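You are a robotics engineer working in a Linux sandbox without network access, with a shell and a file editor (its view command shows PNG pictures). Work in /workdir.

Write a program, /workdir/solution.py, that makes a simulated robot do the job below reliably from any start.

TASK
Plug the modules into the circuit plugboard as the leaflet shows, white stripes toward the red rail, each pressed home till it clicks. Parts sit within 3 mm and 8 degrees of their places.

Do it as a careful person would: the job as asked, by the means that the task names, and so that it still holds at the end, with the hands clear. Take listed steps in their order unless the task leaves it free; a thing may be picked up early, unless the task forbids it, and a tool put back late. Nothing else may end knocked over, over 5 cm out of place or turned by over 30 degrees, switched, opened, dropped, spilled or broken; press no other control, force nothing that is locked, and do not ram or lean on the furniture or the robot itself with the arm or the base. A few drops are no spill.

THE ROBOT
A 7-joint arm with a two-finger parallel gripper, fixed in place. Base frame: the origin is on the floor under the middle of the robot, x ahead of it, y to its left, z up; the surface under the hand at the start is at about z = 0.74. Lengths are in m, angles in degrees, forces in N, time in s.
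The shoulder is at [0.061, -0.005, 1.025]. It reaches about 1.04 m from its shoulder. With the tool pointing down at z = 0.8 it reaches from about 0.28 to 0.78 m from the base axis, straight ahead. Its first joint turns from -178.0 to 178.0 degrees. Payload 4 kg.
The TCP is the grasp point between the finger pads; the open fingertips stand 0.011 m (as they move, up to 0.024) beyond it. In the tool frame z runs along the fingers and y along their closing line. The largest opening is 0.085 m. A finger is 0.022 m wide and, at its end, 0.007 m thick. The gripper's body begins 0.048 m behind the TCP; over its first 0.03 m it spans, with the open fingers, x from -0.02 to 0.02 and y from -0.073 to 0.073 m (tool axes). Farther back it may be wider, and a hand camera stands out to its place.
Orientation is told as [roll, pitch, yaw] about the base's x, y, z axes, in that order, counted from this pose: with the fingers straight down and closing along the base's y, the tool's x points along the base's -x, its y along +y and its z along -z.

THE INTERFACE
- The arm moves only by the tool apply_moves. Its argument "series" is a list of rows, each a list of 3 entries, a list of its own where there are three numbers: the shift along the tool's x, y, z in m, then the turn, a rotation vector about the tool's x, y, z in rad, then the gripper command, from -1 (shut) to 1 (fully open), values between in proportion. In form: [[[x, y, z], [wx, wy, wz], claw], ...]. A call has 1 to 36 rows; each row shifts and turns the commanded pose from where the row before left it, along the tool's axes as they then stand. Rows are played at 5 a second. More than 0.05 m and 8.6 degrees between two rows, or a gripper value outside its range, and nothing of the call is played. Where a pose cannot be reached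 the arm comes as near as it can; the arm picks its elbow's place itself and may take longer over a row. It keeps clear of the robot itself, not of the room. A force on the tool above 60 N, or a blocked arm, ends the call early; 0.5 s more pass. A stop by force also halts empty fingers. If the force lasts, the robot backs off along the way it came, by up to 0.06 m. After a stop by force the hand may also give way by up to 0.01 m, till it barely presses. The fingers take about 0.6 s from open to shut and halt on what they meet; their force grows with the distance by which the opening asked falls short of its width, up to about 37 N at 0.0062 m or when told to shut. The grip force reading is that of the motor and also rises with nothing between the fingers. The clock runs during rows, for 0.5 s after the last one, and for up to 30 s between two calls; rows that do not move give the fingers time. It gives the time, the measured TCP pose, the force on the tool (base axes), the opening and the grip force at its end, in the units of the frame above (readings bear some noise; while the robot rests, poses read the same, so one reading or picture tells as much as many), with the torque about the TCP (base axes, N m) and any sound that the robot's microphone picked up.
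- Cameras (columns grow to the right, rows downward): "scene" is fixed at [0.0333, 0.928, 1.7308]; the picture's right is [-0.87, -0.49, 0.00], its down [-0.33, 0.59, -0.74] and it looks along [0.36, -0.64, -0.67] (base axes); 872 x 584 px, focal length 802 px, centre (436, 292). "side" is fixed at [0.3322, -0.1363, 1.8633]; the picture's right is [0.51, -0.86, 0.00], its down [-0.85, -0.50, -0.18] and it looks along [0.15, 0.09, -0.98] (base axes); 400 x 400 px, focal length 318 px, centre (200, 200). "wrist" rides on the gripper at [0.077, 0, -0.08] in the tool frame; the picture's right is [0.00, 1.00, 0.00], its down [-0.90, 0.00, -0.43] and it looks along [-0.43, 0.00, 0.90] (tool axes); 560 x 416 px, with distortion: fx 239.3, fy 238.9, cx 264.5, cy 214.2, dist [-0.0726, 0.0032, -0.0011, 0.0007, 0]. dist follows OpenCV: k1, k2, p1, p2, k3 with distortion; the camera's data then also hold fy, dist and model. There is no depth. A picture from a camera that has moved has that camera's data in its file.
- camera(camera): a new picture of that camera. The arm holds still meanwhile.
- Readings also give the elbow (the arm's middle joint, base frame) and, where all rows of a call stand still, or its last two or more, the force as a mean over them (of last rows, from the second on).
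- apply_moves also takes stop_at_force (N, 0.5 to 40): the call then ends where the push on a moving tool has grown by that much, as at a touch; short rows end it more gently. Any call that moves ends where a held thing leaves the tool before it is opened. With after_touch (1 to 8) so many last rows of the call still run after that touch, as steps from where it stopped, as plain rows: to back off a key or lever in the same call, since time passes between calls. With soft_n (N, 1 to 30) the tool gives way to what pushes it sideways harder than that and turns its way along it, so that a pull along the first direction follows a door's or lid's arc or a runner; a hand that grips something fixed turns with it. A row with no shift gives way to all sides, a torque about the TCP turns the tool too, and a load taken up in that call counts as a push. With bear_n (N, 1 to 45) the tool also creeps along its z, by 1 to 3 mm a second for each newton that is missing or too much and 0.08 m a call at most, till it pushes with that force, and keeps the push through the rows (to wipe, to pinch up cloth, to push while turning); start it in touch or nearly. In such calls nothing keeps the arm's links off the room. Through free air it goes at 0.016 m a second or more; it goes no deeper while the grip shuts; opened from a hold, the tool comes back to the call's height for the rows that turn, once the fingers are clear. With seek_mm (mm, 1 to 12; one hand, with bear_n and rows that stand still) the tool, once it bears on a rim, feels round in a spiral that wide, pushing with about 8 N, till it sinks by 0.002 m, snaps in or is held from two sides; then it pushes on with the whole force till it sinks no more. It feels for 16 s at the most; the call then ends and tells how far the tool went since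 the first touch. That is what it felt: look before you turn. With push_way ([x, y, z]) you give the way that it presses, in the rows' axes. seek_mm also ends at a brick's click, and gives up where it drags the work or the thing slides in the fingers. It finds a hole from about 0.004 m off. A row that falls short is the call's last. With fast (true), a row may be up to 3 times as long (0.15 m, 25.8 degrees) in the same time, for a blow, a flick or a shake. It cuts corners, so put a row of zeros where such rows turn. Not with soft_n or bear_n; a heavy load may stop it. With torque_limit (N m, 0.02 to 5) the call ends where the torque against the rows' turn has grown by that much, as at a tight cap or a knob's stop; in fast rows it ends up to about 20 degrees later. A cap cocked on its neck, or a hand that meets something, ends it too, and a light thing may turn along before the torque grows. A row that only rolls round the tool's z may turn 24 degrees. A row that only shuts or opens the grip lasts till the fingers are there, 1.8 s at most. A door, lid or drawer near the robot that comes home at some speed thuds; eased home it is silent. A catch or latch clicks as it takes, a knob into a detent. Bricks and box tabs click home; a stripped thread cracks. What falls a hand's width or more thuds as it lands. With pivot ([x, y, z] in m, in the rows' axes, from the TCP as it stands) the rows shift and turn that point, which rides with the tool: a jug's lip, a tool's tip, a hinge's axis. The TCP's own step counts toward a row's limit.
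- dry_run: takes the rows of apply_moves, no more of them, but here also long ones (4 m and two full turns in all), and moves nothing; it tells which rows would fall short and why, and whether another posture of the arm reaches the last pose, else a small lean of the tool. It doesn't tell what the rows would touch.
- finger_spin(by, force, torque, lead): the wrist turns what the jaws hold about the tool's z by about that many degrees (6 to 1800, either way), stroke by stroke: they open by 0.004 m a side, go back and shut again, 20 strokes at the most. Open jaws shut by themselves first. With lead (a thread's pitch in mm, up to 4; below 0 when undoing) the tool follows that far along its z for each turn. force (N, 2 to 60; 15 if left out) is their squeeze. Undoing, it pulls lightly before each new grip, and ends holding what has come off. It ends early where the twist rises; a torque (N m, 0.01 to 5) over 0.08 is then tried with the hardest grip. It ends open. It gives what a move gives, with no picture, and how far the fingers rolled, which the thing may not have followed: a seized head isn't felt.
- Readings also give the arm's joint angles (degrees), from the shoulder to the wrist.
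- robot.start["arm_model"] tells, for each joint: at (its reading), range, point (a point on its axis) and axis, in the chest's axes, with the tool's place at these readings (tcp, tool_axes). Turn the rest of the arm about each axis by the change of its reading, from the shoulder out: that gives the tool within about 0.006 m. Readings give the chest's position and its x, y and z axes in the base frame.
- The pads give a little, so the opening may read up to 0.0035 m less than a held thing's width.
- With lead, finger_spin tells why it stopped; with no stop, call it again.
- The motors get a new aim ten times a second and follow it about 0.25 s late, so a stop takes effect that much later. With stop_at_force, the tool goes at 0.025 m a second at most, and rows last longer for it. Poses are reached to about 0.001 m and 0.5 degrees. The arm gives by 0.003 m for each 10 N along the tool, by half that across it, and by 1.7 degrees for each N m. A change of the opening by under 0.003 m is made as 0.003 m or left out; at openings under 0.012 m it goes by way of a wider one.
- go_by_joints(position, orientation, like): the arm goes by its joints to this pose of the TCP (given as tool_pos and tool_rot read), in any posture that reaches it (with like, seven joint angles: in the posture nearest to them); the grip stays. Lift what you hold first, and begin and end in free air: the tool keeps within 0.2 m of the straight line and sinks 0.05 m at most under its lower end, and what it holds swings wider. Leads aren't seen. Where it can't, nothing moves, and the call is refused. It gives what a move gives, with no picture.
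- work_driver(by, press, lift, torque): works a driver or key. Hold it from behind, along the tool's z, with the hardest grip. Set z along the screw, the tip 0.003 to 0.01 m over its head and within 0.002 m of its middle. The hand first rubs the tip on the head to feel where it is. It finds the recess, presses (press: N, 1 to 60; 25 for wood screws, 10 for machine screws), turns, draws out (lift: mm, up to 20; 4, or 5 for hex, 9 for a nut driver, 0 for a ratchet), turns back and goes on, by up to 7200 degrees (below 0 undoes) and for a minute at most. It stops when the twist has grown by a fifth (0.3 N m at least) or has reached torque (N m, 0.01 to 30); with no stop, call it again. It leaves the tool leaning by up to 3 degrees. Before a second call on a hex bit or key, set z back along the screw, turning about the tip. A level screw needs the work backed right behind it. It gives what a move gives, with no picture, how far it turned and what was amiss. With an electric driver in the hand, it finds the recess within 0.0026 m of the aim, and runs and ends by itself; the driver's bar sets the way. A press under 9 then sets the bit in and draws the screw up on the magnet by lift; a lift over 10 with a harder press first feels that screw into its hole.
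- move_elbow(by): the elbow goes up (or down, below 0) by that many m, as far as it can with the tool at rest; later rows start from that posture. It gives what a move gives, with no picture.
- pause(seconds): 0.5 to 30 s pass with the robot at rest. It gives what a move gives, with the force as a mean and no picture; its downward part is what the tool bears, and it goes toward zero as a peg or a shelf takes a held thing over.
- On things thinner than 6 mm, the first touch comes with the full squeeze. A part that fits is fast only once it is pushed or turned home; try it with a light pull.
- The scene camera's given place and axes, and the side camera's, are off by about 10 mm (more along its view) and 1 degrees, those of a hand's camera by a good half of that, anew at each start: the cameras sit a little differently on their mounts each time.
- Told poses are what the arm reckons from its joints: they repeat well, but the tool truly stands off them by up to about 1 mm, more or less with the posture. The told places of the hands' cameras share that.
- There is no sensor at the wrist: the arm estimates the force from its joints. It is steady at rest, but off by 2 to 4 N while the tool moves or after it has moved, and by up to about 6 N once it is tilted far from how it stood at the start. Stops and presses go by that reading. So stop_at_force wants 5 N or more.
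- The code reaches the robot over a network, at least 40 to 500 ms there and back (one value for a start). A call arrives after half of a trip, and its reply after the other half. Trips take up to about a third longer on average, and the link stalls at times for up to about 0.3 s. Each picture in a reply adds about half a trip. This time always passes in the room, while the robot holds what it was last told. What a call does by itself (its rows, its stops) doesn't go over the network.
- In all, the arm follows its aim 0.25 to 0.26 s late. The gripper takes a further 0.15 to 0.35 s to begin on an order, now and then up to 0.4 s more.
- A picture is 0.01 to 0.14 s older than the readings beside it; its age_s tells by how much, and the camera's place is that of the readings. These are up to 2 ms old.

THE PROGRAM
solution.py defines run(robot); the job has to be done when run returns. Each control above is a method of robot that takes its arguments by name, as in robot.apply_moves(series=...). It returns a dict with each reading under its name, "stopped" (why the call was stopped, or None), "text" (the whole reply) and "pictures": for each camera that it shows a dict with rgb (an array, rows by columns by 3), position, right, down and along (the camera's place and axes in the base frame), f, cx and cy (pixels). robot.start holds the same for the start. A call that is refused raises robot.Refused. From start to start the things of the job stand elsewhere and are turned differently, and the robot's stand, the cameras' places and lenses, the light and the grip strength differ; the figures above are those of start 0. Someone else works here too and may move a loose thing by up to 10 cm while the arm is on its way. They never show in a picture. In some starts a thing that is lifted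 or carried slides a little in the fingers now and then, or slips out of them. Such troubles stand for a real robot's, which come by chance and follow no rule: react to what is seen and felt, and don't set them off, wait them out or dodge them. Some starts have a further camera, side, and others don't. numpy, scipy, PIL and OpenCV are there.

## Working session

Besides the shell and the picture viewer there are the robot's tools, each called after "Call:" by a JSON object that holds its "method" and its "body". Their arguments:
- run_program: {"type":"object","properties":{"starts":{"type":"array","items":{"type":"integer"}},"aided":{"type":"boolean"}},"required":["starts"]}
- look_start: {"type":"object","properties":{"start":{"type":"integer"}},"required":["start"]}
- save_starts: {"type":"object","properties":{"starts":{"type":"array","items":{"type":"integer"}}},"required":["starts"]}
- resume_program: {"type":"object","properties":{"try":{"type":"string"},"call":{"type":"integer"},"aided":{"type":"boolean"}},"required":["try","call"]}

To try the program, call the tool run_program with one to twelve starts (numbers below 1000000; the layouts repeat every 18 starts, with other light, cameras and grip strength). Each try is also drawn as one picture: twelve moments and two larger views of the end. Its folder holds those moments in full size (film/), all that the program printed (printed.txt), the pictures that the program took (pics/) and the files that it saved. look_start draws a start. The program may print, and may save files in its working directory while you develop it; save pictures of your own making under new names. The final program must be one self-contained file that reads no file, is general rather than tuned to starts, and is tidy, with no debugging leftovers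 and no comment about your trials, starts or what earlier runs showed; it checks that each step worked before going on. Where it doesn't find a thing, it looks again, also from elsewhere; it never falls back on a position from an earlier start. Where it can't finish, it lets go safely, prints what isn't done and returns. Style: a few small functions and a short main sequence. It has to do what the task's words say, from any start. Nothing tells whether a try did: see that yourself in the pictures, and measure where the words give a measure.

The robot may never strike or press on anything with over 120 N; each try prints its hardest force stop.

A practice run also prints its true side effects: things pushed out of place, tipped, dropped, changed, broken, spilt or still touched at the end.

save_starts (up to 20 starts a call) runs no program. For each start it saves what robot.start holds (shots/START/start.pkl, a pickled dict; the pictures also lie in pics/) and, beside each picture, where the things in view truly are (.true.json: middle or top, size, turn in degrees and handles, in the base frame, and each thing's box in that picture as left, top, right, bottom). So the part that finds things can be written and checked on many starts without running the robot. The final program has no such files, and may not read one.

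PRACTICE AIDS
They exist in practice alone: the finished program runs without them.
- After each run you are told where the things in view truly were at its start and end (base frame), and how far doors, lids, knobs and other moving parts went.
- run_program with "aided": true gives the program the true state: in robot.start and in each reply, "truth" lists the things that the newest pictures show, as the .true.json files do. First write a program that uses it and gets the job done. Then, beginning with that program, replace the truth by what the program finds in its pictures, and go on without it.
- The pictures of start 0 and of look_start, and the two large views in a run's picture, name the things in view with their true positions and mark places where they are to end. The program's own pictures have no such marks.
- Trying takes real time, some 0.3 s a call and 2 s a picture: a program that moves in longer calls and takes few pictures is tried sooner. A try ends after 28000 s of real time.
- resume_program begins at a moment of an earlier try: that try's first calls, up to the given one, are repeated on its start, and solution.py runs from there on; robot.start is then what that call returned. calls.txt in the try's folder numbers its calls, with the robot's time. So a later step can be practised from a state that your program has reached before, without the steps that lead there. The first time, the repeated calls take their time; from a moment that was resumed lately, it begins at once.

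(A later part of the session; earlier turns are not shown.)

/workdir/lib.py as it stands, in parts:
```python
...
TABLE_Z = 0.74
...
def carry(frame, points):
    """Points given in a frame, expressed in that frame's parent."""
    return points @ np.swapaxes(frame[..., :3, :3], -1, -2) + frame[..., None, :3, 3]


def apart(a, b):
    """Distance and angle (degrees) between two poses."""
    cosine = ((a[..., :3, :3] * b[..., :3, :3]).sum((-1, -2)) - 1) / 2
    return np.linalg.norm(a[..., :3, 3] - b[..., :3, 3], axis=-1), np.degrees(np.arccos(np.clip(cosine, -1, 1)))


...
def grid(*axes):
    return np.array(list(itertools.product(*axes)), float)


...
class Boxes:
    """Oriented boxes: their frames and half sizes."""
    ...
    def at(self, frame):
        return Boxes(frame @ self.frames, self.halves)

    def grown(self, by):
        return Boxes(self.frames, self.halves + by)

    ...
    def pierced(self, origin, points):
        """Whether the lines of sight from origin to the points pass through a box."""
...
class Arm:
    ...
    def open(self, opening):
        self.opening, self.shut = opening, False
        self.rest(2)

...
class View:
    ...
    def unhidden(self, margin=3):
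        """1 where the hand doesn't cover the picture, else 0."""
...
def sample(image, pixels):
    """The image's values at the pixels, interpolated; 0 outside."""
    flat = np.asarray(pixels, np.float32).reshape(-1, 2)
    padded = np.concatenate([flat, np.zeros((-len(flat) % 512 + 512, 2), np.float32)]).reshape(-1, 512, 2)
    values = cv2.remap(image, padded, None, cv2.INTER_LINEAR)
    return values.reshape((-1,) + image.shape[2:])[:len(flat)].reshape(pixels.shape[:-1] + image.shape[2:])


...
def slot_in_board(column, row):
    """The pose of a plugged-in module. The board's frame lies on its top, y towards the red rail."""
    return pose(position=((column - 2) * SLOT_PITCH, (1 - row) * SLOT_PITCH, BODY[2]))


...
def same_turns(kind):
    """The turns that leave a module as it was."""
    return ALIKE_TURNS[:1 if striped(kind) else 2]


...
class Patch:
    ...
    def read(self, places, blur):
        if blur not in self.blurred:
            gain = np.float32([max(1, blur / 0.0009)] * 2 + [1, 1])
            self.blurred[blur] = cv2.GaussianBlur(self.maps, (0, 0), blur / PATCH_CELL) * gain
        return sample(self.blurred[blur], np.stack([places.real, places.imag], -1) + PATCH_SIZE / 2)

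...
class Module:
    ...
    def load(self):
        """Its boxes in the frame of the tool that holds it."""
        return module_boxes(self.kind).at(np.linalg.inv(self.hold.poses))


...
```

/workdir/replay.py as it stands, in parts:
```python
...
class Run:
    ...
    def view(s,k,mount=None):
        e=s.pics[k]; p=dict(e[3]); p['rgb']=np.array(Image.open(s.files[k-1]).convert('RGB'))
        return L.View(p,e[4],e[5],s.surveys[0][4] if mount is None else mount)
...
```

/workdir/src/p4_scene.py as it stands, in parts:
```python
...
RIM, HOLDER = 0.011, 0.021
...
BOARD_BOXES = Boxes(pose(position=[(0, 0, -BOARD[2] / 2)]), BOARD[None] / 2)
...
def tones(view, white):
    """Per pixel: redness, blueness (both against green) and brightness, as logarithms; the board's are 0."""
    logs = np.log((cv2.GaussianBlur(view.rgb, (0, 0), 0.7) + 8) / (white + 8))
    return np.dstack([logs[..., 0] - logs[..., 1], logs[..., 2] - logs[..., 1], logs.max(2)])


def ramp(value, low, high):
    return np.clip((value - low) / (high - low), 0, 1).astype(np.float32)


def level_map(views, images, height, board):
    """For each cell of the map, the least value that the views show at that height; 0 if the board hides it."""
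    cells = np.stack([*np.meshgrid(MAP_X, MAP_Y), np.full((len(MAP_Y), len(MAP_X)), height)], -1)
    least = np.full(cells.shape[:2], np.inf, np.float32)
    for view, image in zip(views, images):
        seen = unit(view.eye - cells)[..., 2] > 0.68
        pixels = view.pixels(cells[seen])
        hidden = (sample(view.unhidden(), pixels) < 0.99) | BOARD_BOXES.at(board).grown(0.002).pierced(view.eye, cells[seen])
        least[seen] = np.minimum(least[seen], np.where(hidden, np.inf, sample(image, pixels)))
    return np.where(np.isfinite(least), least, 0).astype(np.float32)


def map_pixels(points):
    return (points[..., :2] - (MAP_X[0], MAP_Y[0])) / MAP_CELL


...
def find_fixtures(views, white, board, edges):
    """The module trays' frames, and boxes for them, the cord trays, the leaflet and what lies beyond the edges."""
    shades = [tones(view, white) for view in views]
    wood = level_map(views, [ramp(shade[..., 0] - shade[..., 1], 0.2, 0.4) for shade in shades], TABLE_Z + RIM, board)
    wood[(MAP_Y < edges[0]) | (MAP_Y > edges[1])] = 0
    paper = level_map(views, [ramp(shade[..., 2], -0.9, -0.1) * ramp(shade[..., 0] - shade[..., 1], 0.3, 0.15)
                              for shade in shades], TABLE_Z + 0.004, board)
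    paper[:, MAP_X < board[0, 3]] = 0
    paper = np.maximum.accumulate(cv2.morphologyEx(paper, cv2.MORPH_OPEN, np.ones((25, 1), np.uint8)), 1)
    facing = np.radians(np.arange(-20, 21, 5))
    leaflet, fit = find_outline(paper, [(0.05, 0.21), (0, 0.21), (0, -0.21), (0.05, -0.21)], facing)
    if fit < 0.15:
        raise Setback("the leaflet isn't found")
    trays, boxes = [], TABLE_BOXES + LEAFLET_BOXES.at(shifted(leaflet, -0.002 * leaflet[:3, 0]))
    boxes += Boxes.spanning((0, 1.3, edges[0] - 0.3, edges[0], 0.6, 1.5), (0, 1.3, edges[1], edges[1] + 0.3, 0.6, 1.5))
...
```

View /workdir/v/a.png

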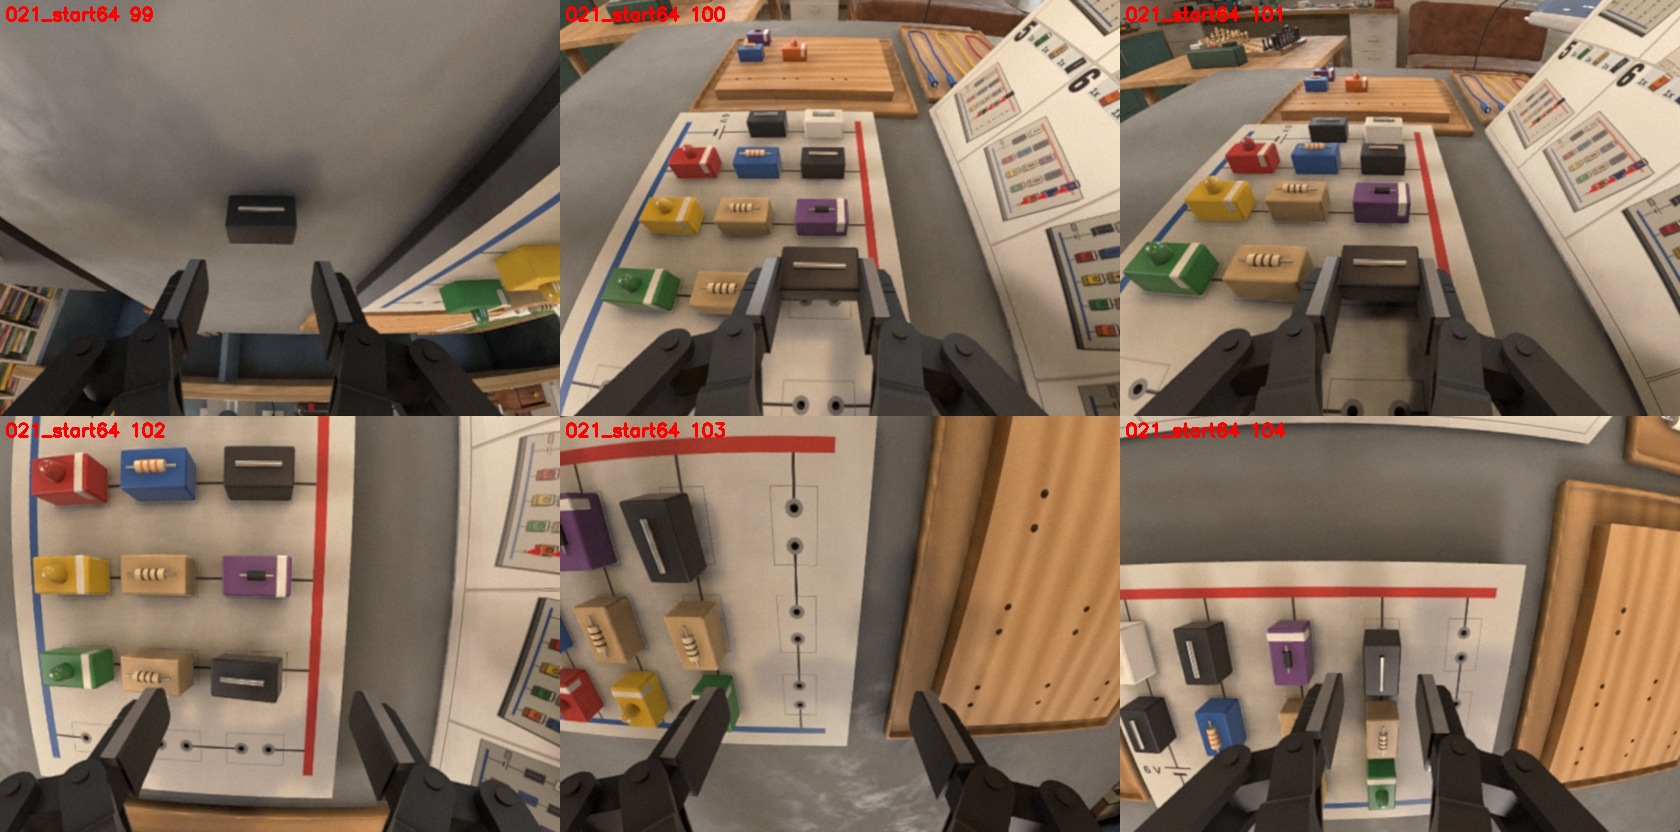

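```bash
cd /workdir && cat mkresume.py build.py; python3 - <<'E'
from replay import *
R=Run('021_start64')
np.set_printoptions(precision=4,suppress=True)
for k in (100,101,102): print(k,R.pics[k][4], R.pics[k][5])
E
```

```text
# usage: mkresume.py RUN CALL PLUGGED 'code'  -> solution.py that restores the bench and runs the code
import sys,pickle,subprocess,numpy as np
name,call,plugged,code=sys.argv[1],int(sys.argv[2]),int(sys.argv[3]),sys.argv[4]
ev=pickle.load(open(f'runs/{name}/events.pkl','rb'))
s=[e for e in ev if e[0]=='survey' and e[1]<=call][-1]
state=dict(board=s[3],mount=s[4],white=s[5],frames=s[6],halves=s[7],holes=s[8],loose=s[9])
import lib as L
done=sum(1 for _ in range(0))
txt=repr({k:(v.tolist() if hasattr(v,'tolist') else [(a,b.tolist()) for a,b in v]) for k,v in state.items()})
open('cache/resume_tail.py','w').write(f'''
def _run(robot):
    S={txt}
    bench=Bench(robot); A=np.array
    bench.board,bench.mount,bench.white,bench.holes=A(S['board']),A(S['mount']),np.float32(S['white']),A(S['holes']).reshape(-1,4,4)
    bench.fixtures=Boxes(A(S['frames']),A(S['halves'])); bench.loose=[Module(k,A(f)) for k,f in S['loose']]; bench.plugged={plugged}; bench.surveys=1
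    bench.arm.opening=robot.start['finger_gap']
'''+''.join('    '+l+'\n' for l in code.split('\n')))
subprocess.run(['python3','build.py','devlog.py','cache/resume_tail.py'])
import glob,sys
s=''.join(open(f).read() for f in sorted(glob.glob('/workdir/src/p*.py')))
open('/workdir/lib.py','w').write(s)
if len(sys.argv)>1:
    extra=''.join(open(f).read() for f in sys.argv[1:] if f!='final')
    open('/workdir/solution.py','w').write(s.rstrip('\n')+'\n'+extra)
100 [[-0.0044  0.9999 -0.0128  0.6581]
 [ 0.4985  0.0133  0.8668  0.0011]
 [ 0.8669 -0.0026 -0.4985  0.827 ]
 [ 0.      0.      0.      1.    ]] 0.038
101 [[-0.0065  0.9999 -0.0094  0.6572]
 [ 0.3089  0.011   0.951  -0.0058]
 [ 0.9511  0.0032 -0.309   0.7937]
 [ 0.      0.      0.      1.    ]] 0.038
102 [[ 0.0066  0.9998 -0.0204  0.6562]
 [ 0.9466  0.0003  0.3223  0.0091]
 [ 0.3223 -0.0215 -0.9464  0.8283]
 [ 0.      0.      0.      1.    ]] 0.0853
```

```bash
cd /workdir && python3 mkresume.py 021_start64 446 10 '
arm=bench.arm
def show(tag):
    bench.look()
    T=[(t["name"][:6],t["centre"],t["yaw"],t.get("tilt")) for t in _S["truth"] if t["name"]=="circuit plugboard" or np.linalg.norm(np.array(t["centre"][:2])-(0.63,0.017))<0.045]
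    print(tag,arm.tool[:3,3].round(4),arm.tool[:3,2].round(3),arm.state["ft_force"],arm.state["finger_gap"],arm.state["joint angles"],T)
show("start")
arm.open(0.043); show("opened")
for k in range(4):
    arm.slide(shifted(arm.aim, UP*HOVER/4),step=0.01); show("up")
goal=pose(Rotation.from_matrix([[0.0066,0.9998,-0.0204],[0.9466,0.0003,0.3223],[0.3223,-0.0215,-0.9464]]).as_matrix(),(0.6562,0.0091,0.8283))
arm.opening=FULL_OPENING
poses=arm.route([goal]); print(len(poses))
for p in poses:
    arm.play(p[None]); show("way")
' && tail -22 solution.py | cut -c1-150
```

```text
def _run(robot):
    S={'board': [[0.014434152910469695, 0.9998958221883701, 0.0, 0.5993393166390591], [-0.9998958221883703, 0.014434152910469695, 0.0, 0.0769219718195
    bench=Bench(robot); A=np.array
    bench.board,bench.mount,bench.white,bench.holes=A(S['board']),A(S['mount']),np.float32(S['white']),A(S['holes']).reshape(-1,4,4)
    bench.fixtures=Boxes(A(S['frames']),A(S['halves'])); bench.loose=[Module(k,A(f)) for k,f in S['loose']]; bench.plugged=10; bench.surveys=1
    bench.arm.opening=robot.start['finger_gap']
    
    arm=bench.arm
    def show(tag):
        bench.look()
        T=[(t["name"][:6],t["centre"],t["yaw"],t.get("tilt")) for t in _S["truth"] if t["name"]=="circuit plugboard" or np.linalg.norm(np.array(t["cen
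        print(tag,arm.tool[:3,3].round(4),arm.tool[:3,2].round(3),arm.state["ft_force"],arm.state["finger_gap"],arm.state["joint angles"],T)
    show("start")
    arm.open(0.043); show("opened")
    for k in range(4):
        arm.slide(shifted(arm.aim, UP*HOVER/4),step=0.01); show("up")
    goal=pose(Rotation.from_matrix([[0.0066,0.9998,-0.0204],[0.9466,0.0003,0.3223],[0.3223,-0.0215,-0.9464]]).as_matrix(),(0.6562,0.0091,0.8283))
    arm.opening=FULL_OPENING
    poses=arm.route([goal]); print(len(poses))
    for p in poses:
        arm.play(p[None]); show("way")
    
```

Call:
{"method": "resume_program", "body": {"try": "021_start64", "call": 446, "aided": true}}

```text
start 64: the program ran to its end; ended at 707 s after 29 calls; force stops 1, the hardest at 67 N; side effects: none; picture: runs/022_start64/film.png
truly, at the start (base frame, m): circuit plugboard middle [0.599, 0.077, 0.755], turned -89.0 degrees; fuse module middle [0.597, 0.508, 0.764], turned 73.0 degrees; link module middle [0.584, -0.136, 0.76], turned 90.0 degrees; link module middle [0.665, -0.185, 0.765], turned -90.0 degrees; blue resistor module middle [0.534, 0.393, 0.766], turned -90.0 degrees; red lamp module middle [0.543, 0.25, 0.756], turned -87.0 degrees; diode module middle [0.534, 0.458, 0.766], turned -90.0 degrees; beige resistor module middle [0.496, -0.108, 0.752], turned 71.0 degrees; yellow lamp module middle [0.534, 0.328, 0.769], turned -90.0 degrees; link module middle [0.566, -0.365, 0.76], turned 90.0 degrees; beige resistor module middle [0.666, 0.511, 0.76], turned -90.0 degrees; green lamp module middle [0.625, -0.368, 0.76], turned -90.0 degrees; diode module middle [0.525, -0.315, 0.766], turned -90.0 degrees; blue resistor module middle [0.525, -0.25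, 0.766], turned -90.0 degrees; orange lamp module middle [0.604, 0.393, 0.769], turned -90.0 degrees; right module tray middle [0.615, -0.25, 0.75], turned -90.0 degrees
truly, at the end (base frame, m): circuit plugboard middle [0.591, 0.071, 0.755], turned -92.0 degrees; fuse module middle [0.653, 0.185, 0.775], turned 88.0 degrees; link module middle [0.645, 0.012, 0.783], turned 88.0 degrees; link module middle [0.595, 0.187, 0.774], turned -92.0 degrees; blue resistor module middle [0.534, 0.393, 0.766], turned -90.0 degrees; red lamp module middle [0.536, 0.131, 0.778], turned -92.0 degrees; diode module middle [0.534, 0.458, 0.766], turned -90.0 degrees; beige resistor module middle [0.588, 0.013, 0.777], turned -92.0 degrees; yellow lamp module middle [0.534, 0.073, 0.778], turned -92.0 degrees; link module middle [0.651, 0.127, 0.774], turned -92.0 degrees; beige resistor module middle [0.592, 0.071, 0.775], turned -92.0 degrees; green lamp module middle [0.531, 0.015, 0.778], turned -92.0 degrees; diode module middle [0.65, 0.069, 0.775], turned -92.0 degrees; blue resistor module middle [0.593, 0.129, 0.775], turned -92.0 degrees; orange lamp module middle [0.604, 0.393, 0.769], turned -90.0 degrees; circuit leaflet middle [0.895, 0.07, 0.873], turned -90.0 degrees
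29 [-36.5, 84.5, -32.3, 45.8, -28.9, 88.0, 122.6] [('circui', [0.598, 0.075, 0.755], -89.0, 0), ('link m', [0.654, 0.018, 0.783], 90.0, 12), ('beige ', [0.598, 0.017, 0.775], -90.0, 1)]
9
way [0.6516 0.0007 0.8041] [-0.018  0.897 -0.441] [5.0, 0.4, 2.1] 0.0853 [-35.6, 79.3, -30.5, 50.7, -26.9, 83.2, 121.6] [('circui', [0.591, 0.071, 0.755], -92.0, 0), ('link m', [0.645, 0.012, 0.783], 88.0, 12), ('beige ', [0.588, 0.013, 0.777], -92.0, 5)]
way [0.6526 0.001  0.8074] [-0.024  0.843 -0.537] [4.4, -0.2, 0.8] 0.0853 [-34.1, 75.0, -28.7, 53.6, -24.8, 79.9, 119.9] [('circui', [0.591, 0.071, 0.755], -92.0, 0), ('link m', [0.645, 0.012, 0.783], 88.0, 12), ('beige ', [0.588, 0.013, 0.777], -92.0, 5)]
way [0.6532 0.0024 0.8119] [-0.021  0.779 -0.626] [2.6, -0.6, -0.5] 0.0853 [-32.3, 70.6, -26.9, 57.0, -22.8, 76.0, 118.1] [('circui', [0.591, 0.071, 0.755], -92.0, 0), ('link m', [0.645, 0.012, 0.783], 88.0, 12), ('beige ', [0.588, 0.013, 0.777], -92.0, 5)]
way [0.6538 0.0042 0.815 ] [-0.022  0.705 -0.709] [2.1, -1.9, 1.3] 0.0853 [-29.9, 66.5, -24.7, 59.8, -20.6, 72.7, 115.3] [('circui', [0.591, 0.071, 0.755], -92.0, 0), ('link m', [0.645, 0.012, 0.783], 88.0, 12), ('beige ', [0.588, 0.013, 0.777], -92.0, 5)]
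way [0.6548 0.0053 0.8182] [-0.019  0.617 -0.787] [0.9, -2.2, 2.2] 0.0853 [-26.8, 62.6, -22.2, 62.2, -18.0, 69.5, 112.0] [('circui', [0.591, 0.071, 0.755], -92.0, 0), ('link m', [0.645, 0.012, 0.783], 88.0, 12), ('beige ', [0.588, 0.013, 0.777], -92.0, 5)]
way [0.6549 0.0068 0.8215] [-0.023  0.525 -0.85 ] [2.7, -0.5, 2.1] 0.0853 [-23.3, 59.4, -19.6, 63.9, -15.1, 67.3, 108.6] [('circui', [0.591, 0.071, 0.755], -92.0, 0), ('link m', [0.645, 0.012, 0.783], 88.0, 12), ('beige ', [0.588, 0.013, 0.777], -92.0, 5)]
way [0.6558 0.0079 0.8255] [-0.018  0.426 -0.905] [3.0, -1.0, 1.0] 0.0853 [-19.4, 56.3, -16.6, 65.5, -12.0, 65.2, 104.6] [('circui', [0.591, 0.071, 0.755], -92.0, 0), ('link m', [0.645, 0.012, 0.783], 88.0, 12), ('beige ', [0.588, 0.013, 0.777], -92.0, 5)]
way [0.6558 0.0096 0.8274] [-0.023  0.322 -0.946] [0.7, -0.1, -0.9] 0.0853 [-14.9, 54.2, -13.5, 66.2, -8.4, 64.2, 100.5] [('circui', [0.591, 0.071, 0.755], -92.0, 0), ('link m', [0.645, 0.012, 0.783], 88.0, 12), ('beige ', [0.588, 0.013, 0.777], -92.0, 5)]
way [0.6561 0.0095 0.8279] [-0.022  0.321 -0.947] [2.0, -1.0, 0.8] 0.0853 [-14.9, 54.1, -13.5, 66.3, -8.4, 64.1, 100.5] [('circui', [0.591, 0.071, 0.755], -92.0, 0), ('link m', [0.645, 0.012, 0.783], 88.0, 12), ('beige ', [0.588, 0.013, 0.777], -92.0, 5)]
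```

```bash
cd /workdir; cat runs/022_start64/printed.txt | cut -c1-330 | head -9; cat runs/022_start64/log.txt | cut -c1-250 | head -12
```

```text
start [ 0.6574 -0.0058  0.7937] [-0.009  0.952 -0.307] [4.2, -5.5, 39.2] 0.038 [-36.1, 87.1, -32.5, 42.0, -29.6, 90.2, 123.7] [('circui', [0.598, 0.075, 0.755], -89.0, 0), ('link m', [0.657, 0.016, 0.78], 91.0, 7), ('beige ', [0.599, 0.017, 0.775], -89.0, 0)]
opened [ 0.6575 -0.0053  0.7944] [-0.014  0.948 -0.317] [1.5, 0.1, -0.8] 0.0429 [-36.1, 86.6, -32.5, 42.4, -29.2, 89.9, 123.3] [('circui', [0.598, 0.075, 0.755], -89.0, 0), ('link m', [0.657, 0.017, 0.781], 90.0, 3), ('beige ', [0.599, 0.017, 0.775], -89.0, 0)]
up [ 0.6549 -0.0042  0.7873] [-0.008  0.947 -0.322] [5.6, -3.2, 18.6] 0.0432 [-36.4, 86.6, -32.3, 43.8, -29.0, 88.5, 124.2] [('circui', [0.598, 0.075, 0.755], -89.0, 0), ('link m', [0.657, 0.017, 0.781], 91.0, 3), ('beige ', [0.599, 0.017, 0.775], -89.0, 0)]
up [ 0.6544 -0.0038  0.7876] [-0.007  0.944 -0.33 ] [8.3, -1.8, 5.5] 0.0437 [-36.5, 86.0, -32.2, 44.7, -28.9, 87.9, 123.8] [('circui', [0.598, 0.075, 0.755], -89.0, 0), ('link m', [0.657, 0.017, 0.781], 91.0, 3), ('beige ', [0.599, 0.017, 0.775], -89.0, 0)]
up [ 0.6531 -0.0024  0.7912] [-0.013  0.942 -0.337] [7.6, -1.1, -2.8] 0.0429 [-36.4, 85.4, -32.1, 45.2, -28.8, 87.8, 123.0] [('circui', [0.598, 0.075, 0.755], -89.0, 0), ('link m', [0.655, 0.018, 0.782], 91.0, 6), ('beige ', [0.599, 0.017, 0.775], -89.0, 0)]
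up [ 0.6524 -0.0013  0.7998] [-0.017  0.942 -0.336] [5.4, -0.8, -1.4] 0.0429 [-36.5, 84.5, -32.3, 45.8, -28.9, 88.0, 122.6] [('circui', [0.598, 0.075, 0.755], -89.0, 0), ('link m', [0.654, 0.018, 0.783], 90.0, 12), ('beige ', [0.598, 0.017, 0.775], -90.0, 1)]
9
way [0.6516 0.0007 0.8041] [-0.018  0.897 -0.441] [5.0, 0.4, 2.1] 0.0853 [-35.6, 79.3, -30.5, 50.7, -26.9, 83.2, 121.6] [('circui', [0.591, 0.071, 0.755], -92.0, 0), ('link m', [0.645, 0.012, 0.783], 88.0, 12), ('beige ', [0.588, 0.013, 0.777], -92.0, 5)]
way [0.6526 0.001  0.8074] [-0.024  0.843 -0.537] [4.4, -0.2, 0.8] 0.0853 [-34.1, 75.0, -28.7, 53.6, -24.8, 79.9, 119.9] [('circui', [0.591, 0.071, 0.755], -92.0, 0), ('link m', [0.645, 0.012, 0.783], 88.0, 12), ('beige ', [0.588, 0.013, 0.777], -92.0, 5)]
    2 t693 2 {} [ 0.6575 -0.0053  0.7944] F [1.5, 0.1, -0.8] gap 0.0429 0.1   
    4 t694 1 {} [ 0.6549 -0.0042  0.7873] F [5.6, -3.2, 18.6] gap 0.0432 1.9   
    6 t695 1 {} [ 0.6544 -0.0038  0.7876] F [8.3, -1.8, 5.5] gap 0.0437 2.8   
    8 t696 1 {} [ 0.6531 -0.0024  0.7912] F [7.6, -1.1, -2.8] gap 0.0429 0.9   
    10 t696 1 {} [ 0.6524 -0.0013  0.7998] F [5.4, -0.8, -1.4] gap 0.0429 0.0   
    12 t698 1 {} [0.6516 0.0007 0.8041] F [5.0, 0.4, 2.1] gap 0.0853 0.0   
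    14 t699 1 {} [0.6526 0.001  0.8074] F [4.4, -0.2, 0.8] gap 0.0853 0.0   
    16 t700 1 {} [0.6532 0.0024 0.8119] F [2.6, -0.6, -0.5] gap 0.0853 0.1   
    18 t701 1 {} [0.6538 0.0042 0.815 ] F [2.1, -1.9, 1.3] gap 0.0853 0.0   
    20 t702 1 {} [0.6548 0.0053 0.8182] F [0.9, -2.2, 2.2] gap 0.0853 0.1   
    22 t704 1 {} [0.6549 0.0068 0.8215] F [2.7, -0.5, 2.1] gap 0.0853 0.1   
    24 t705 1 {} [0.6558 0.0079 0.8255] F [3.0, -1.0, 1.0] gap 0.0853 0.0   
```

```bash
cd /workdir && awk '/SETBACK in put call 759/{f=1} f{print}' runs/021_start56/log.txt | cut -c1-215 | head -14; echo ...; awk '/SETBACK in put call 985/{f=1} f{print}' runs/021_start56/log.txt | cut -c1-235 | head -36; ls runs/021_start56/film
```

```text
  SETBACK in put call 759 pic 189: the blue resistor doesn't find its holes []
free_hand call 759 FREE HAND
    760 t1361 2 {} [ 0.6408 -0.0967  0.864 ] F [-0.2, -0.7, -1.3] gap 0.038 47.4   
    762 t1366 19 {} [0.4179 0.0459 0.8004] F [1.8, 2.7, -2.2] gap 0.038 46.9   
    763 t1368 13 {'stop_at_force': 6} [0.4178 0.0465 0.768 ] F [3.9, 1.9, -1.4] gap 0.038 47.1 stopped in row 9: the force on the tool changed by as much as was asked; the commanded pose now lies on the ro  
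    764 t1370 2 {} [0.418  0.0464 0.768 ] F [4.2, 1.7, -2.0] gap 0.0516 0.1   
survey calls 765-795 pics 190-199 cpu 7.5 board [0.6129 0.2107 0.7693] -95.2 mount [ 0.005  -0.0006  0.0013] boxes 21 holes 14 modules 2/2
plug_in call 795 ======== step 13 blue resistor t=1402
measure calls 795-801 pics 200-201 cpu 0.9 blue resistor [0.6839 0.0812 0.7785] yaw 84 tilt 0 ERR [-0.1  0.2 -1.5] 0 0 ev [106, 101] off slot [ 81.7 -14.   -0.8]
take call 801 w0.022 flaw 0.4 L0 at [0.6839 0.0812 0.7981]
    805 t1424 8 {'stop_at_force': 8} [0.6839 0.0805 0.7977] F [1.1, 0.6, -2.4] gap 0.036 0.0   
    806 t1425 2 {} [0.6842 0.0811 0.7984] F [1.0, 3.3, -2.3] gap 0.022 46.9   
    807 t1427 5 {} [0.6838 0.0811 0.8309] F [1.0, 0.8, -14.7] gap 0.0224 46.6   
take calls 801-807 pics 202-202 cpu 0.1 ev [67]
...
  SETBACK in put call 985 pic 249: the diode doesn't find its holes []
free_hand call 985 FREE HAND
    986 t1828 2 {} [ 0.6177 -0.0829  0.8338] F [1.0, 0.9, -1.6] gap 0.022 46.9   
    987 dry row 13, 14, 15, 16, 17, 18, 19, 20, 21, 22, 24, 25, 26, 27 (row 13: joint 6 at its end (1 is at the 
    988 dry row 22, 23, 24, 25, 26 (row 22: joint 6 at its end (1 is at the shoulder); short by 0.01 m and 4.0 d
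    989 dry row 24, 25, 26, 27, 28, 30, 31 (row 24: joint 6 at its end (1 is at the shoulder); short by 0.008 m 
    990 dry row 24, 25, 26, 27, 28 (row 24: joint 6 at its end (1 is at the shoulder); short by 0.02 m and 6.0 d
    991 dry row 26, 27, 28, 29, 30, 32, 33 (row 26: joint 6 at its end (1 is at the shoulder); short by 0.015 m 
    992 dry row 27, 28, 29, 30 (row 27: joint 6 at its end (1 is at the shoulder); short by 0.032 m and 7.0 degr
    993 dry row 28, 29, 30, 31, 32, 34, 35 (row 28: joint 6 at its end (1 is at the shoulder); short by 0.008 m 
    995 t1837 27 {} [0.3547 0.3389 0.7999] F [-4.1, -2.6, 36.5] gap 0.022 46.4   
  SETBACK in free_hand call 995 pic 249: the arm didn't get through (it fell short) []
free_hand call 995 FREE HAND
    996 t1838 2 {} [0.3535 0.3387 0.8188] F [0.9, 0.2, -2.2] gap 0.022 46.8   
    997 dry row 22, 23, 24, 25 (row 22: joint 6 at its end (1 is at the shoulder); short by 0.002 m and 5.0 degr
    998 dry row 25, 26, 27, 28, 30, 31 (row 25: joint 6 at its end (1 is at the shoulder); short by 0.001 m and 
    999 dry row 25, 26, 27, 28, 29, 31, 32, 33, 34 (row 25: joint 6 at its end (1 is at the shoulder); short by 
    1000 dry row 25, 26, 27, 28, 29 (row 25: joint 6 at its end (1 is at the shoulder); short by 0.011 m and 5.0 
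    1001 dry row 28, 29, 30, 31, 32, 34, 35 (row 28: joint 6 at its end (1 is at the shoulder); short by 0.009 m 
    1002 dry row 25, 26, 27, 28, 29 (row 25: joint 6 at its end (1 is at the shoulder); short by 0.023 m and 7.0 
    1003 dry row 27, 28, 29, 30, 31, 32, 34, 35 (row 27: joint 6 at its end (1 is at the shoulder); short by 0.00
    1004 dry row 25, 26, 27, 28, 29 (row 25: joint 6 at its end (1 is at the shoulder); short by 0.005 m and 1.0 
    1005 dry row 28, 29, 30, 31, 32, 34, 35 (row 28: joint 6 at its end (1 is at the shoulder); short by 0.011 m 
    1007 t1843 2 {} [0.3589 0.3396 0.8004] F [-1.0, -2.5, 30.9] gap 0.022 46.9   
  SETBACK in free_hand call 1007 pic 249: the arm didn't get through (it fell short) []
free_hand call 1007 FREE HAND
    1008 t1844 2 {} [0.3559 0.3389 0.8212] F [1.5, -0.2, -2.5] gap 0.022 47.4   
    1009 dry row 22, 23, 24, 25 (row 22: joint 6 at its end (1 is at the shoulder); short by 0.001 m and 5.0 degr
    1010 dry row 24, 25, 26, 27, 29, 30 (row 24: joint 6 at its end (1 is at the shoulder); short by 0.002 m and 
    1011 dry row 25, 26, 27, 28, 29, 31, 32, 33, 34 (row 25: joint 6 at its end (1 is at the shoulder); short by 
    1012 dry row 25, 26, 27, 28, 29 (row 25: joint 6 at its end (1 is at the shoulder); short by 0.011 m and 5.0 
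    1013 dry row 28, 29, 30, 31, 32, 34, 35 (row 28: joint 6 at its end (1 is at the shoulder); short by 0.009 m 
    1014 dry row 25, 26, 27, 28, 29 (row 25: joint 6 at its end (1 is at the shoulder); short by 0.022 m and 7.0 
    1015 dry row 28, 29, 30, 31, 32, 34, 35 (row 28: joint 6 at its end (1 is at the shoulder); short by 0.015 m 
    1016 dry row 25, 26, 27, 28, 29 (row 25: joint 6 at its end (1 is at the shoulder); short by 0.004 m and 1.0 
    1017 dry row 28, 29, 30, 31, 32, 34, 35 (row 28: joint 6 at its end (1 is at the shoulder); short by 0.01 m a
00_0s.png
01_51s.png
02_119s.png
03_190s.png
04_305s.png
05_425s.png
06_659s.png
07_876s.png
08_1087s.png
09_1358s.png
10_1589s.png
11_1873s.png
```

```bash
cd /workdir && cat > t51.py <<'E'
import pickle,glob,numpy as np,lib as L
rows=[]
for d in sorted(glob.glob('runs/0[12]*')):
    try: ev=pickle.load(open(d+'/events.pkl','rb'))
    except Exception: continue
    pics={e[2]:e for e in ev if e[0]=='pic'}
    for e in ev:
        if e[0]=='measure' and e[2] in pics and pics[e[2]][6]:
            kind,F,B=e[3],e[4],e[6]
            S=np.array([B@L.slot_in_board(c,r) for k,c,r in L.CIRCUIT if k==kind])
            dist=np.linalg.norm(S[:,:3,3]-F[:3,3],axis=1)
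            if dist.min()>0.005: continue
            s=S[dist.argmin()]
            T=[t for t in pics[e[2]][6] if t['name']==kind+' module' and np.linalg.norm(np.array(t['centre'][:2])-F[:2,3])<0.01]
            if not T: continue
            rows.append((d,e[1],kind,(F[2,3]-s[2,3])*1e3,np.linalg.norm(F[:2,3]-s[:2,3])*1e3,L.apart(s@L.same_turns(kind),F)[1].min(),T[0]['centre'][2],T[0].get('tilt',0)))
home=[r for r in rows if r[6]<=(0.779 if 'lamp' in r[2] else 0.775) and r[7]<=2]
print(len(rows),len(home))
for i,n in((3,'z'),(4,'xy'),(5,'askew')): print(n,np.percentile([r[i] for r in home],[0,1,5,50,95,99,100]).round(2))
for r in rows:
    if r not in home or r[3]>0.9 or r[5]>3 or r[4]>2: print(r[:3],np.round(r[3:],4),r in home)
E
python3 t51.py
```

```text
588 494
z [-1.34 -1.12 -0.92 -0.3   0.41  0.72  2.65]
xy [0.01 0.05 0.08 0.4  1.24 2.41 3.71]
askew [0.   0.01 0.03 0.38 1.64 3.97 4.99]
('runs/012_start0', 71, 'link') [-0.688   0.8217  4.663   0.774   0.    ] True
('runs/012_start0', 141, 'red lamp') [0.2598 0.7812 4.2747 0.778  1.    ] True
('runs/012_start0', 167, 'blue resistor') [-0.6663  0.2999  4.1832  0.775   0.    ] True
('runs/012_start0', 193, 'link') [-0.14    0.4709  3.9583  0.774   0.    ] True
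('runs/012_start0', 219, 'yellow lamp') [-0.7731  0.9051  3.3991  0.778   0.    ] True
('runs/012_start0', 248, 'beige resistor') [-0.2465  0.5422  4.0644  0.775   0.    ] True
('runs/012_start0', 300, 'green lamp') [-1.0175  0.9195  3.6206  0.778   0.    ] True
('runs/012_start0', 355, 'link') [-0.3205  0.5378  3.9387  0.774   0.    ] True
('runs/012_start0', 399, 'orange lamp') [-0.6492  0.724   4.9852  0.778   0.    ] True
('runs/012_start0', 426, 'blue resistor') [1.5998 0.8922 0.9285 0.778  0.    ] False
('runs/012_start0', 437, 'blue resistor') [-0.3909  1.0467  3.8114  0.775   0.    ] True
('runs/012_start0', 463, 'diode') [-0.5583  0.3879  3.6524  0.775   0.    ] True
('runs/013_start11', 563, 'link') [3.8297 2.3122 0.0344 0.779  5.    ] False
('runs/013_start11', 600, 'orange lamp') [-0.7388  2.7627  0.8032  0.778   0.    ] True
('runs/013_start11', 626, 'blue resistor') [-0.5185  2.5267  1.2436  0.775   0.    ] True
('runs/013_start11', 652, 'diode') [-0.5363  2.4299  0.8366  0.775   0.    ] True
('runs/013_start2', 172, 'link') [4.7648 0.3767 0.3877 0.779  0.    ] False
('runs/013_start2', 183, 'link') [4.0807 0.6438 0.2672 0.779  0.    ] False
('runs/013_start2', 194, 'link') [4.4255 0.3198 0.1804 0.779  0.    ] False
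('runs/013_start2', 205, 'link') [4.3529 0.4688 0.2292 0.779  0.    ] False
('runs/013_start2', 216, 'link') [4.572  0.3221 0.1617 0.779  0.    ] False
('runs/013_start2', 227, 'link') [4.1633 0.4319 0.2245 0.779  0.    ] False
('runs/013_start2', 407, 'link') [2.6484 0.8324 0.7109 0.775  1.    ] True
('runs/013_start2', 623, 'beige resistor') [0.0434 1.3387 0.3596 0.776  2.    ] False
('runs/013_start2', 704, 'beige resistor') [4.9547 0.5531 0.2862 0.78   1.    ] False
('runs/013_start2', 715, 'beige resistor') [4.598  0.2489 0.0077 0.78   0.    ] False
('runs/013_start2', 726, 'beige resistor') [4.4277 0.1483 0.0329 0.78   0.    ] False
('runs/013_start2', 737, 'beige resistor') [4.5327 0.3028 0.0053 0.78   0.    ] False
('runs/013_start2', 748, 'beige resistor') [4.8356 0.4132 0.1033 0.78   0.    ] False
('runs/013_start2', 759, 'beige resistor') [4.3965 0.1167 0.2055 0.78   0.    ] False
('runs/013_start2', 770, 'beige resistor') [4.8039 0.4102 0.1322 0.78   0.    ] False
('runs/013_start2', 781, 'beige resistor') [4.4829 0.0848 0.2497 0.78   0.    ] False
('runs/013_start2', 823, 'beige resistor') [4.1831 0.6227 0.1795 0.78   0.    ] False
('runs/013_start2', 834, 'beige resistor') [4.6901 0.5781 0.1682 0.78   0.    ] False
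('runs/013_start2', 845, 'beige resistor') [4.6342 0.3615 0.1835 0.78   0.    ] False
('runs/013_start2', 856, 'beige resistor') [4.4615 0.4497 0.1109 0.78   0.    ] False
('runs/013_start2', 867, 'beige resistor') [4.7441 0.3889 0.1132 0.78   0.    ] False
('runs/013_start2', 878, 'beige resistor') [4.6204 0.4251 0.1025 0.78   0.    ] False
('runs/013_start2', 889, 'beige resistor') [4.3516 0.239  0.2204 0.78   0.    ] False
('runs/013_start2', 900, 'beige resistor') [4.7977 0.4135 0.1896 0.78   0.    ] False
('runs/013_start2', 911, 'beige resistor') [4.3873 0.3971 0.103  0.78   0.    ] False
('runs/013_start2', 953, 'beige resistor') [4.445  0.7415 0.0721 0.78   0.    ] False
('runs/013_start2', 964, 'beige resistor') [4.9072 0.5252 0.2515 0.78   0.    ] False
('runs/013_start2', 975, 'beige resistor') [4.5023 0.2086 0.0495 0.78   0.    ] False
('runs/013_start2', 986, 'beige resistor') [4.4205 0.2443 0.0669 0.78   0.    ] False
('runs/013_start2', 997, 'beige resistor') [4.3014 0.2028 0.0681 0.78   0.    ] False
('runs/013_start2', 1008, 'beige resistor') [4.4541 0.2076 0.2067 0.78   0.    ] False
('runs/013_start2', 1019, 'beige resistor') [4.7752 0.5059 0.0315 0.78   0.    ] False
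('runs/013_start2', 1030, 'beige resistor') [4.2165 0.1995 0.4765 0.78   0.    ] False
('runs/013_start2', 1041, 'beige resistor') [4.3162 0.1659 0.166  0.78   0.    ] False
('runs/013_start2', 1083, 'beige resistor') [4.355  0.7295 0.0059 0.78   0.    ] False
('runs/013_start2', 1094, 'beige resistor') [4.3811 0.3097 0.1187 0.78   0.    ] False
('runs/013_start2', 1105, 'beige resistor') [4.5895 0.4176 0.2407 0.78   0.    ] False
('runs/013_start2', 1116, 'beige resistor') [4.5524 0.4506 0.4354 0.78   0.    ] False
('runs/013_start2', 1127, 'beige resistor') [4.5283 0.433  0.145  0.78   0.    ] False
('runs/013_start2', 1138, 'beige resistor') [4.244  0.1504 0.3002 0.78   0.    ] False
('runs/013_start2', 1149, 'beige resistor') [4.7781 0.4291 0.3904 0.78   0.    ] False
('runs/013_start2', 1160, 'beige resistor') [4.4135 0.2637 0.0383 0.78   0.    ] False
('runs/013_start2', 1171, 'beige resistor') [4.2327 0.2225 0.0499 0.78   0.    ] False
('runs/013_start2', 1213, 'beige resistor') [4.1952 0.6207 0.1057 0.78   0.    ] False
('runs/013_start2', 1224, 'beige resistor') [4.3278 0.2976 0.0521 0.78   0.    ] False
('runs/013_start2', 1235, 'beige resistor') [4.8287 0.2769 0.3924 0.78   0.    ] False
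('runs/013_start2', 1246, 'beige resistor') [4.5232 0.2169 0.0118 0.78   0.    ] False
('runs/013_start2', 1257, 'beige resistor') [4.4784 0.6288 0.4361 0.78   0.    ] False
('runs/013_start2', 1268, 'beige resistor') [4.3746 0.2227 0.0056 0.78   0.    ] False
('runs/013_start2', 1279, 'beige resistor') [4.9125 0.3254 0.2641 0.78   0.    ] False
('runs/013_start2', 1290, 'beige resistor') [4.6928 0.283  0.21   0.78   0.    ] False
('runs/013_start2', 1301, 'beige resistor') [4.5539 0.2742 0.0161 0.78   0.    ] False
('runs/013_start2', 1343, 'beige resistor') [4.158  0.7095 0.0776 0.78   0.    ] False
('runs/013_start2', 1354, 'beige resistor') [4.4855 0.3342 0.0783 0.78   0.    ] False
('runs/013_start2', 1365, 'beige resistor') [4.5084 0.043  0.1915 0.78   0.    ] False
('runs/013_start2', 1376, 'beige resistor') [4.4656 0.2461 0.0507 0.78   0.    ] False
('runs/013_start2', 1387, 'beige resistor') [4.4115 0.2515 0.157  0.78   0.    ] False
('runs/013_start2', 1398, 'beige resistor') [4.5306 0.5301 0.2025 0.78   0.    ] False
('runs/013_start2', 1409, 'beige resistor') [4.2349 0.2454 0.0598 0.78   0.    ] False
('runs/013_start2', 1431, 'beige resistor') [4.3201 0.3505 0.0883 0.78   0.    ] False
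('runs/013_start2', 1473, 'beige resistor') [4.5832 0.5155 0.2608 0.78   0.    ] False
('runs/013_start2', 1484, 'beige resistor') [4.6778 0.4555 0.2052 0.78   0.    ] False
('runs/013_start2', 1495, 'beige resistor') [4.2829 0.3423 0.2192 0.78   0.    ] False
('runs/013_start2', 1506, 'beige resistor') [4.6823 0.323  0.1229 0.78   0.    ] False
('runs/013_start2', 1517, 'beige resistor') [4.7281 0.5713 0.3697 0.78   0.    ] False
('runs/013_start2', 1528, 'beige resistor') [4.4745 0.2538 0.3638 0.78   0.    ] False
('runs/013_start2', 1539, 'beige resistor') [4.6272 0.3389 0.0103 0.78   0.    ] False
('runs/013_start2', 1550, 'beige resistor') [4.9305e+00 3.7040e-01 1.0000e-03 7.8000e-01 0.0000e+00] False
('runs/013_start2', 1561, 'beige resistor') [4.6359 0.297  0.1076 0.78   0.    ] False
('runs/013_start2', 1603, 'beige resistor') [4.4884 0.4683 0.2896 0.78   0.    ] False
('runs/013_start2', 1614, 'beige resistor') [4.8384 0.5655 0.1519 0.78   0.    ] False
('runs/013_start2', 1625, 'beige resistor') [4.5104 0.3798 0.1052 0.78   0.    ] False
('runs/013_start2', 1636, 'beige resistor') [4.3033 0.1257 0.0672 0.78   0.    ] False
('runs/013_start2', 1647, 'beige resistor') [4.313  0.4058 0.0611 0.78   0.    ] False
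('runs/013_start2', 1658, 'beige resistor') [4.5394 0.3563 0.0719 0.78   0.    ] False
('runs/013_start2', 1669, 'beige resistor') [4.7825 0.4346 0.0417 0.78   0.    ] False
('runs/013_start2', 1680, 'beige resistor') [4.5878 0.3461 0.5336 0.78   0.    ] False
('runs/013_start2', 1691, 'beige resistor') [4.7554 0.3276 0.0533 0.78   0.    ] False
('runs/015_start19', 239, 'yellow lamp') [3.8398 0.1525 0.6137 0.782  1.    ] False
('runs/015_start21', 450, 'link') [1.7579 0.7138 0.7768 0.777  0.    ] False
('runs/015_start22', 306, 'green lamp') [4.5092 0.6257 0.0882 0.783  0.    ] False
('runs/015_start27', 97, 'fuse') [1.2383 0.3593 0.4764 0.775  0.    ] True
('runs/015_start27', 195, 'link') [4.9047 0.5597 0.088  0.779  0.    ] False
('runs/015_start27', 364, 'beige resistor') [4.6647 0.0297 0.5987 0.779  0.    ] False
('runs/018_start46', 430, 'green lamp') [3.8608 0.1199 1.1619 0.783  1.    ] False
('runs/018_start46', 531, 'link') [4.8003 0.6392 0.1621 0.78   0.    ] False
('runs/018_start47', 309, 'diode') [1.433  0.321  0.2749 0.776  1.    ] False
('runs/018_start47', 534, 'orange lamp') [-0.8333  2.914   0.5408  0.778   0.    ] True
('runs/018_start47', 560, 'blue resistor') [-0.5581  2.2032  0.288   0.775   0.    ] True
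('runs/018_start52', 401, 'link') [4.2741 0.8443 0.1195 0.779  0.    ] False
('runs/018_start52', 485, 'blue resistor') [-0.7492  2.2199  2.0896  0.775   0.    ] True
('runs/021_start37', 116, 'fuse') [3.6552 0.3879 0.0365 0.779  0.    ] False
('runs/021_start38', 212, 'link') [4.4796 0.1482 0.5571 0.78   1.    ] False
('runs/021_start43', 171, 'red lamp') [3.2808 0.3659 0.0201 0.783  1.    ] False
('runs/021_start44', 176, 'link') [4.362  0.3007 0.1734 0.78   1.    ] False
('runs/021_start44', 484, 'orange lamp') [-0.9524  2.4069  0.3707  0.778   0.    ] True
('runs/021_start44', 511, 'blue resistor') [-1.1184  2.3484  0.5015  0.775   0.    ] True
('runs/021_start44', 537, 'diode') [0.1567 2.1825 0.4073 0.775  0.    ] True
('runs/021_start50', 316, 'beige resistor') [2.7964 0.8799 0.285  0.778  1.    ] False
('runs/021_start53', 142, 'red lamp') [3.9698 0.7416 0.1865 0.783  0.    ] False
('runs/021_start56', 850, 'blue resistor') [-0.1074  3.7133  0.2571  0.775   0.    ] True
```

```bash
cd /workdir && cp -r src src_bak4 && python3 - <<'E'
import re
s=open('src/p4_scene.py').read()
s=s.replace('''def level_map(views, images, height, board):
    """For each cell of the map, the least value that the views show at that height; 0 if the board hides it."""''','''def level_map(views, images, height, screens=Boxes()):
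    """For each cell of the map, the least value that the views show at that height; 0 if the screens hide it."""''')
s=s.replace("(sample(view.unhidden(), pixels) < 0.99) | BOARD_BOXES.at(board).grown(0.002).pierced(view.eye, cells[seen])","(sample(view.unhidden(), pixels) < 0.99) | screens.pierced(view.eye, cells[seen])")
s=s.replace('''    shades = [tones(view, white) for view in views]
    wood = level_map(views, [ramp(shade[..., 0] - shade[..., 1], 0.2, 0.4) for shade in shades], TABLE_Z + RIM, board)''','''    shades, screens = [tones(view, white) for view in views], BOARD_BOXES.at(board).grown(0.002)
    wood = level_map(views, [ramp(shade[..., 0] - shade[..., 1], 0.2, 0.4) for shade in shades], TABLE_Z + RIM, screens)''')
s=s.replace("for shade in shades], TABLE_Z + 0.004, board)","for shade in shades], TABLE_Z + 0.004, screens)")
open('src/p4_scene.py','w').write(s)
E
python3 build.py; cat > t52.py <<'E'
from replay import *
import sys
ims=[]
for name,si in (('021_start56',0),('021_start56',5),('021_start64',1),('018_start47',0),('021_start50',0),('021_start43',1)):
    R=Run(name); e=R.surveys[si]; views=[R.view(k) for k in range(e[2]-9,e[2]+1)]
    sh=[L.tones(v,e[5]) for v in views]
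    red=L.level_map(views,[L.ramp(s[...,0],0.3,0.9) for s in sh],e[3][2,3]); blue=L.level_map(views,[L.ramp(s[...,1]-s[...,0],0.2,0.8) for s in sh],e[3][2,3])
    B=e[3]; P=L.carry(B,L.grid(np.arange(-.2,.2,.001),np.arange(-.16,.16,.001),[0]))
    r,b=[L.sample(c,L.map_pixels(P)).reshape(400,320) for c in (red,blue)]
    if si==0:
        for c,y in((r,256),(b,64)):
            along=c[:,y-2:y+3].mean(1); ac=c[80:320].mean(0); k=np.nonzero(along>0.5*np.median(along[80:320]))[0]
            print(name,k.min()-200,k.max()-200,np.median(along[80:320]).round(2),(ac*np.arange(-160,160))[y-10:y+11].sum()/ac[y-10:y+11].sum(),ac[y-10:y+11].sum()/ac[y])
    ims.append(np.uint8(np.dstack([b,0*b,r]).transpose(1,0,2)*255))
cv2.imwrite('v/a.png',np.vstack([np.hstack(ims[:3]),np.hstack(ims[3:])]))
E
python3 t52.py
```

```text
021_start56 -134 134 0.62 95.7680070345927 4.6455564
021_start56 -133 134 0.47 -96.10066657233376 4.2229066
018_start47 -134 134 0.55 95.94853942572014 4.4981604
018_start47 -134 134 0.52 -96.08549604196982 4.70454
021_start50 -134 134 0.75 95.77780772855353 5.0572553
021_start50 -134 135 0.8 -96.20686513559971 5.4334784
```

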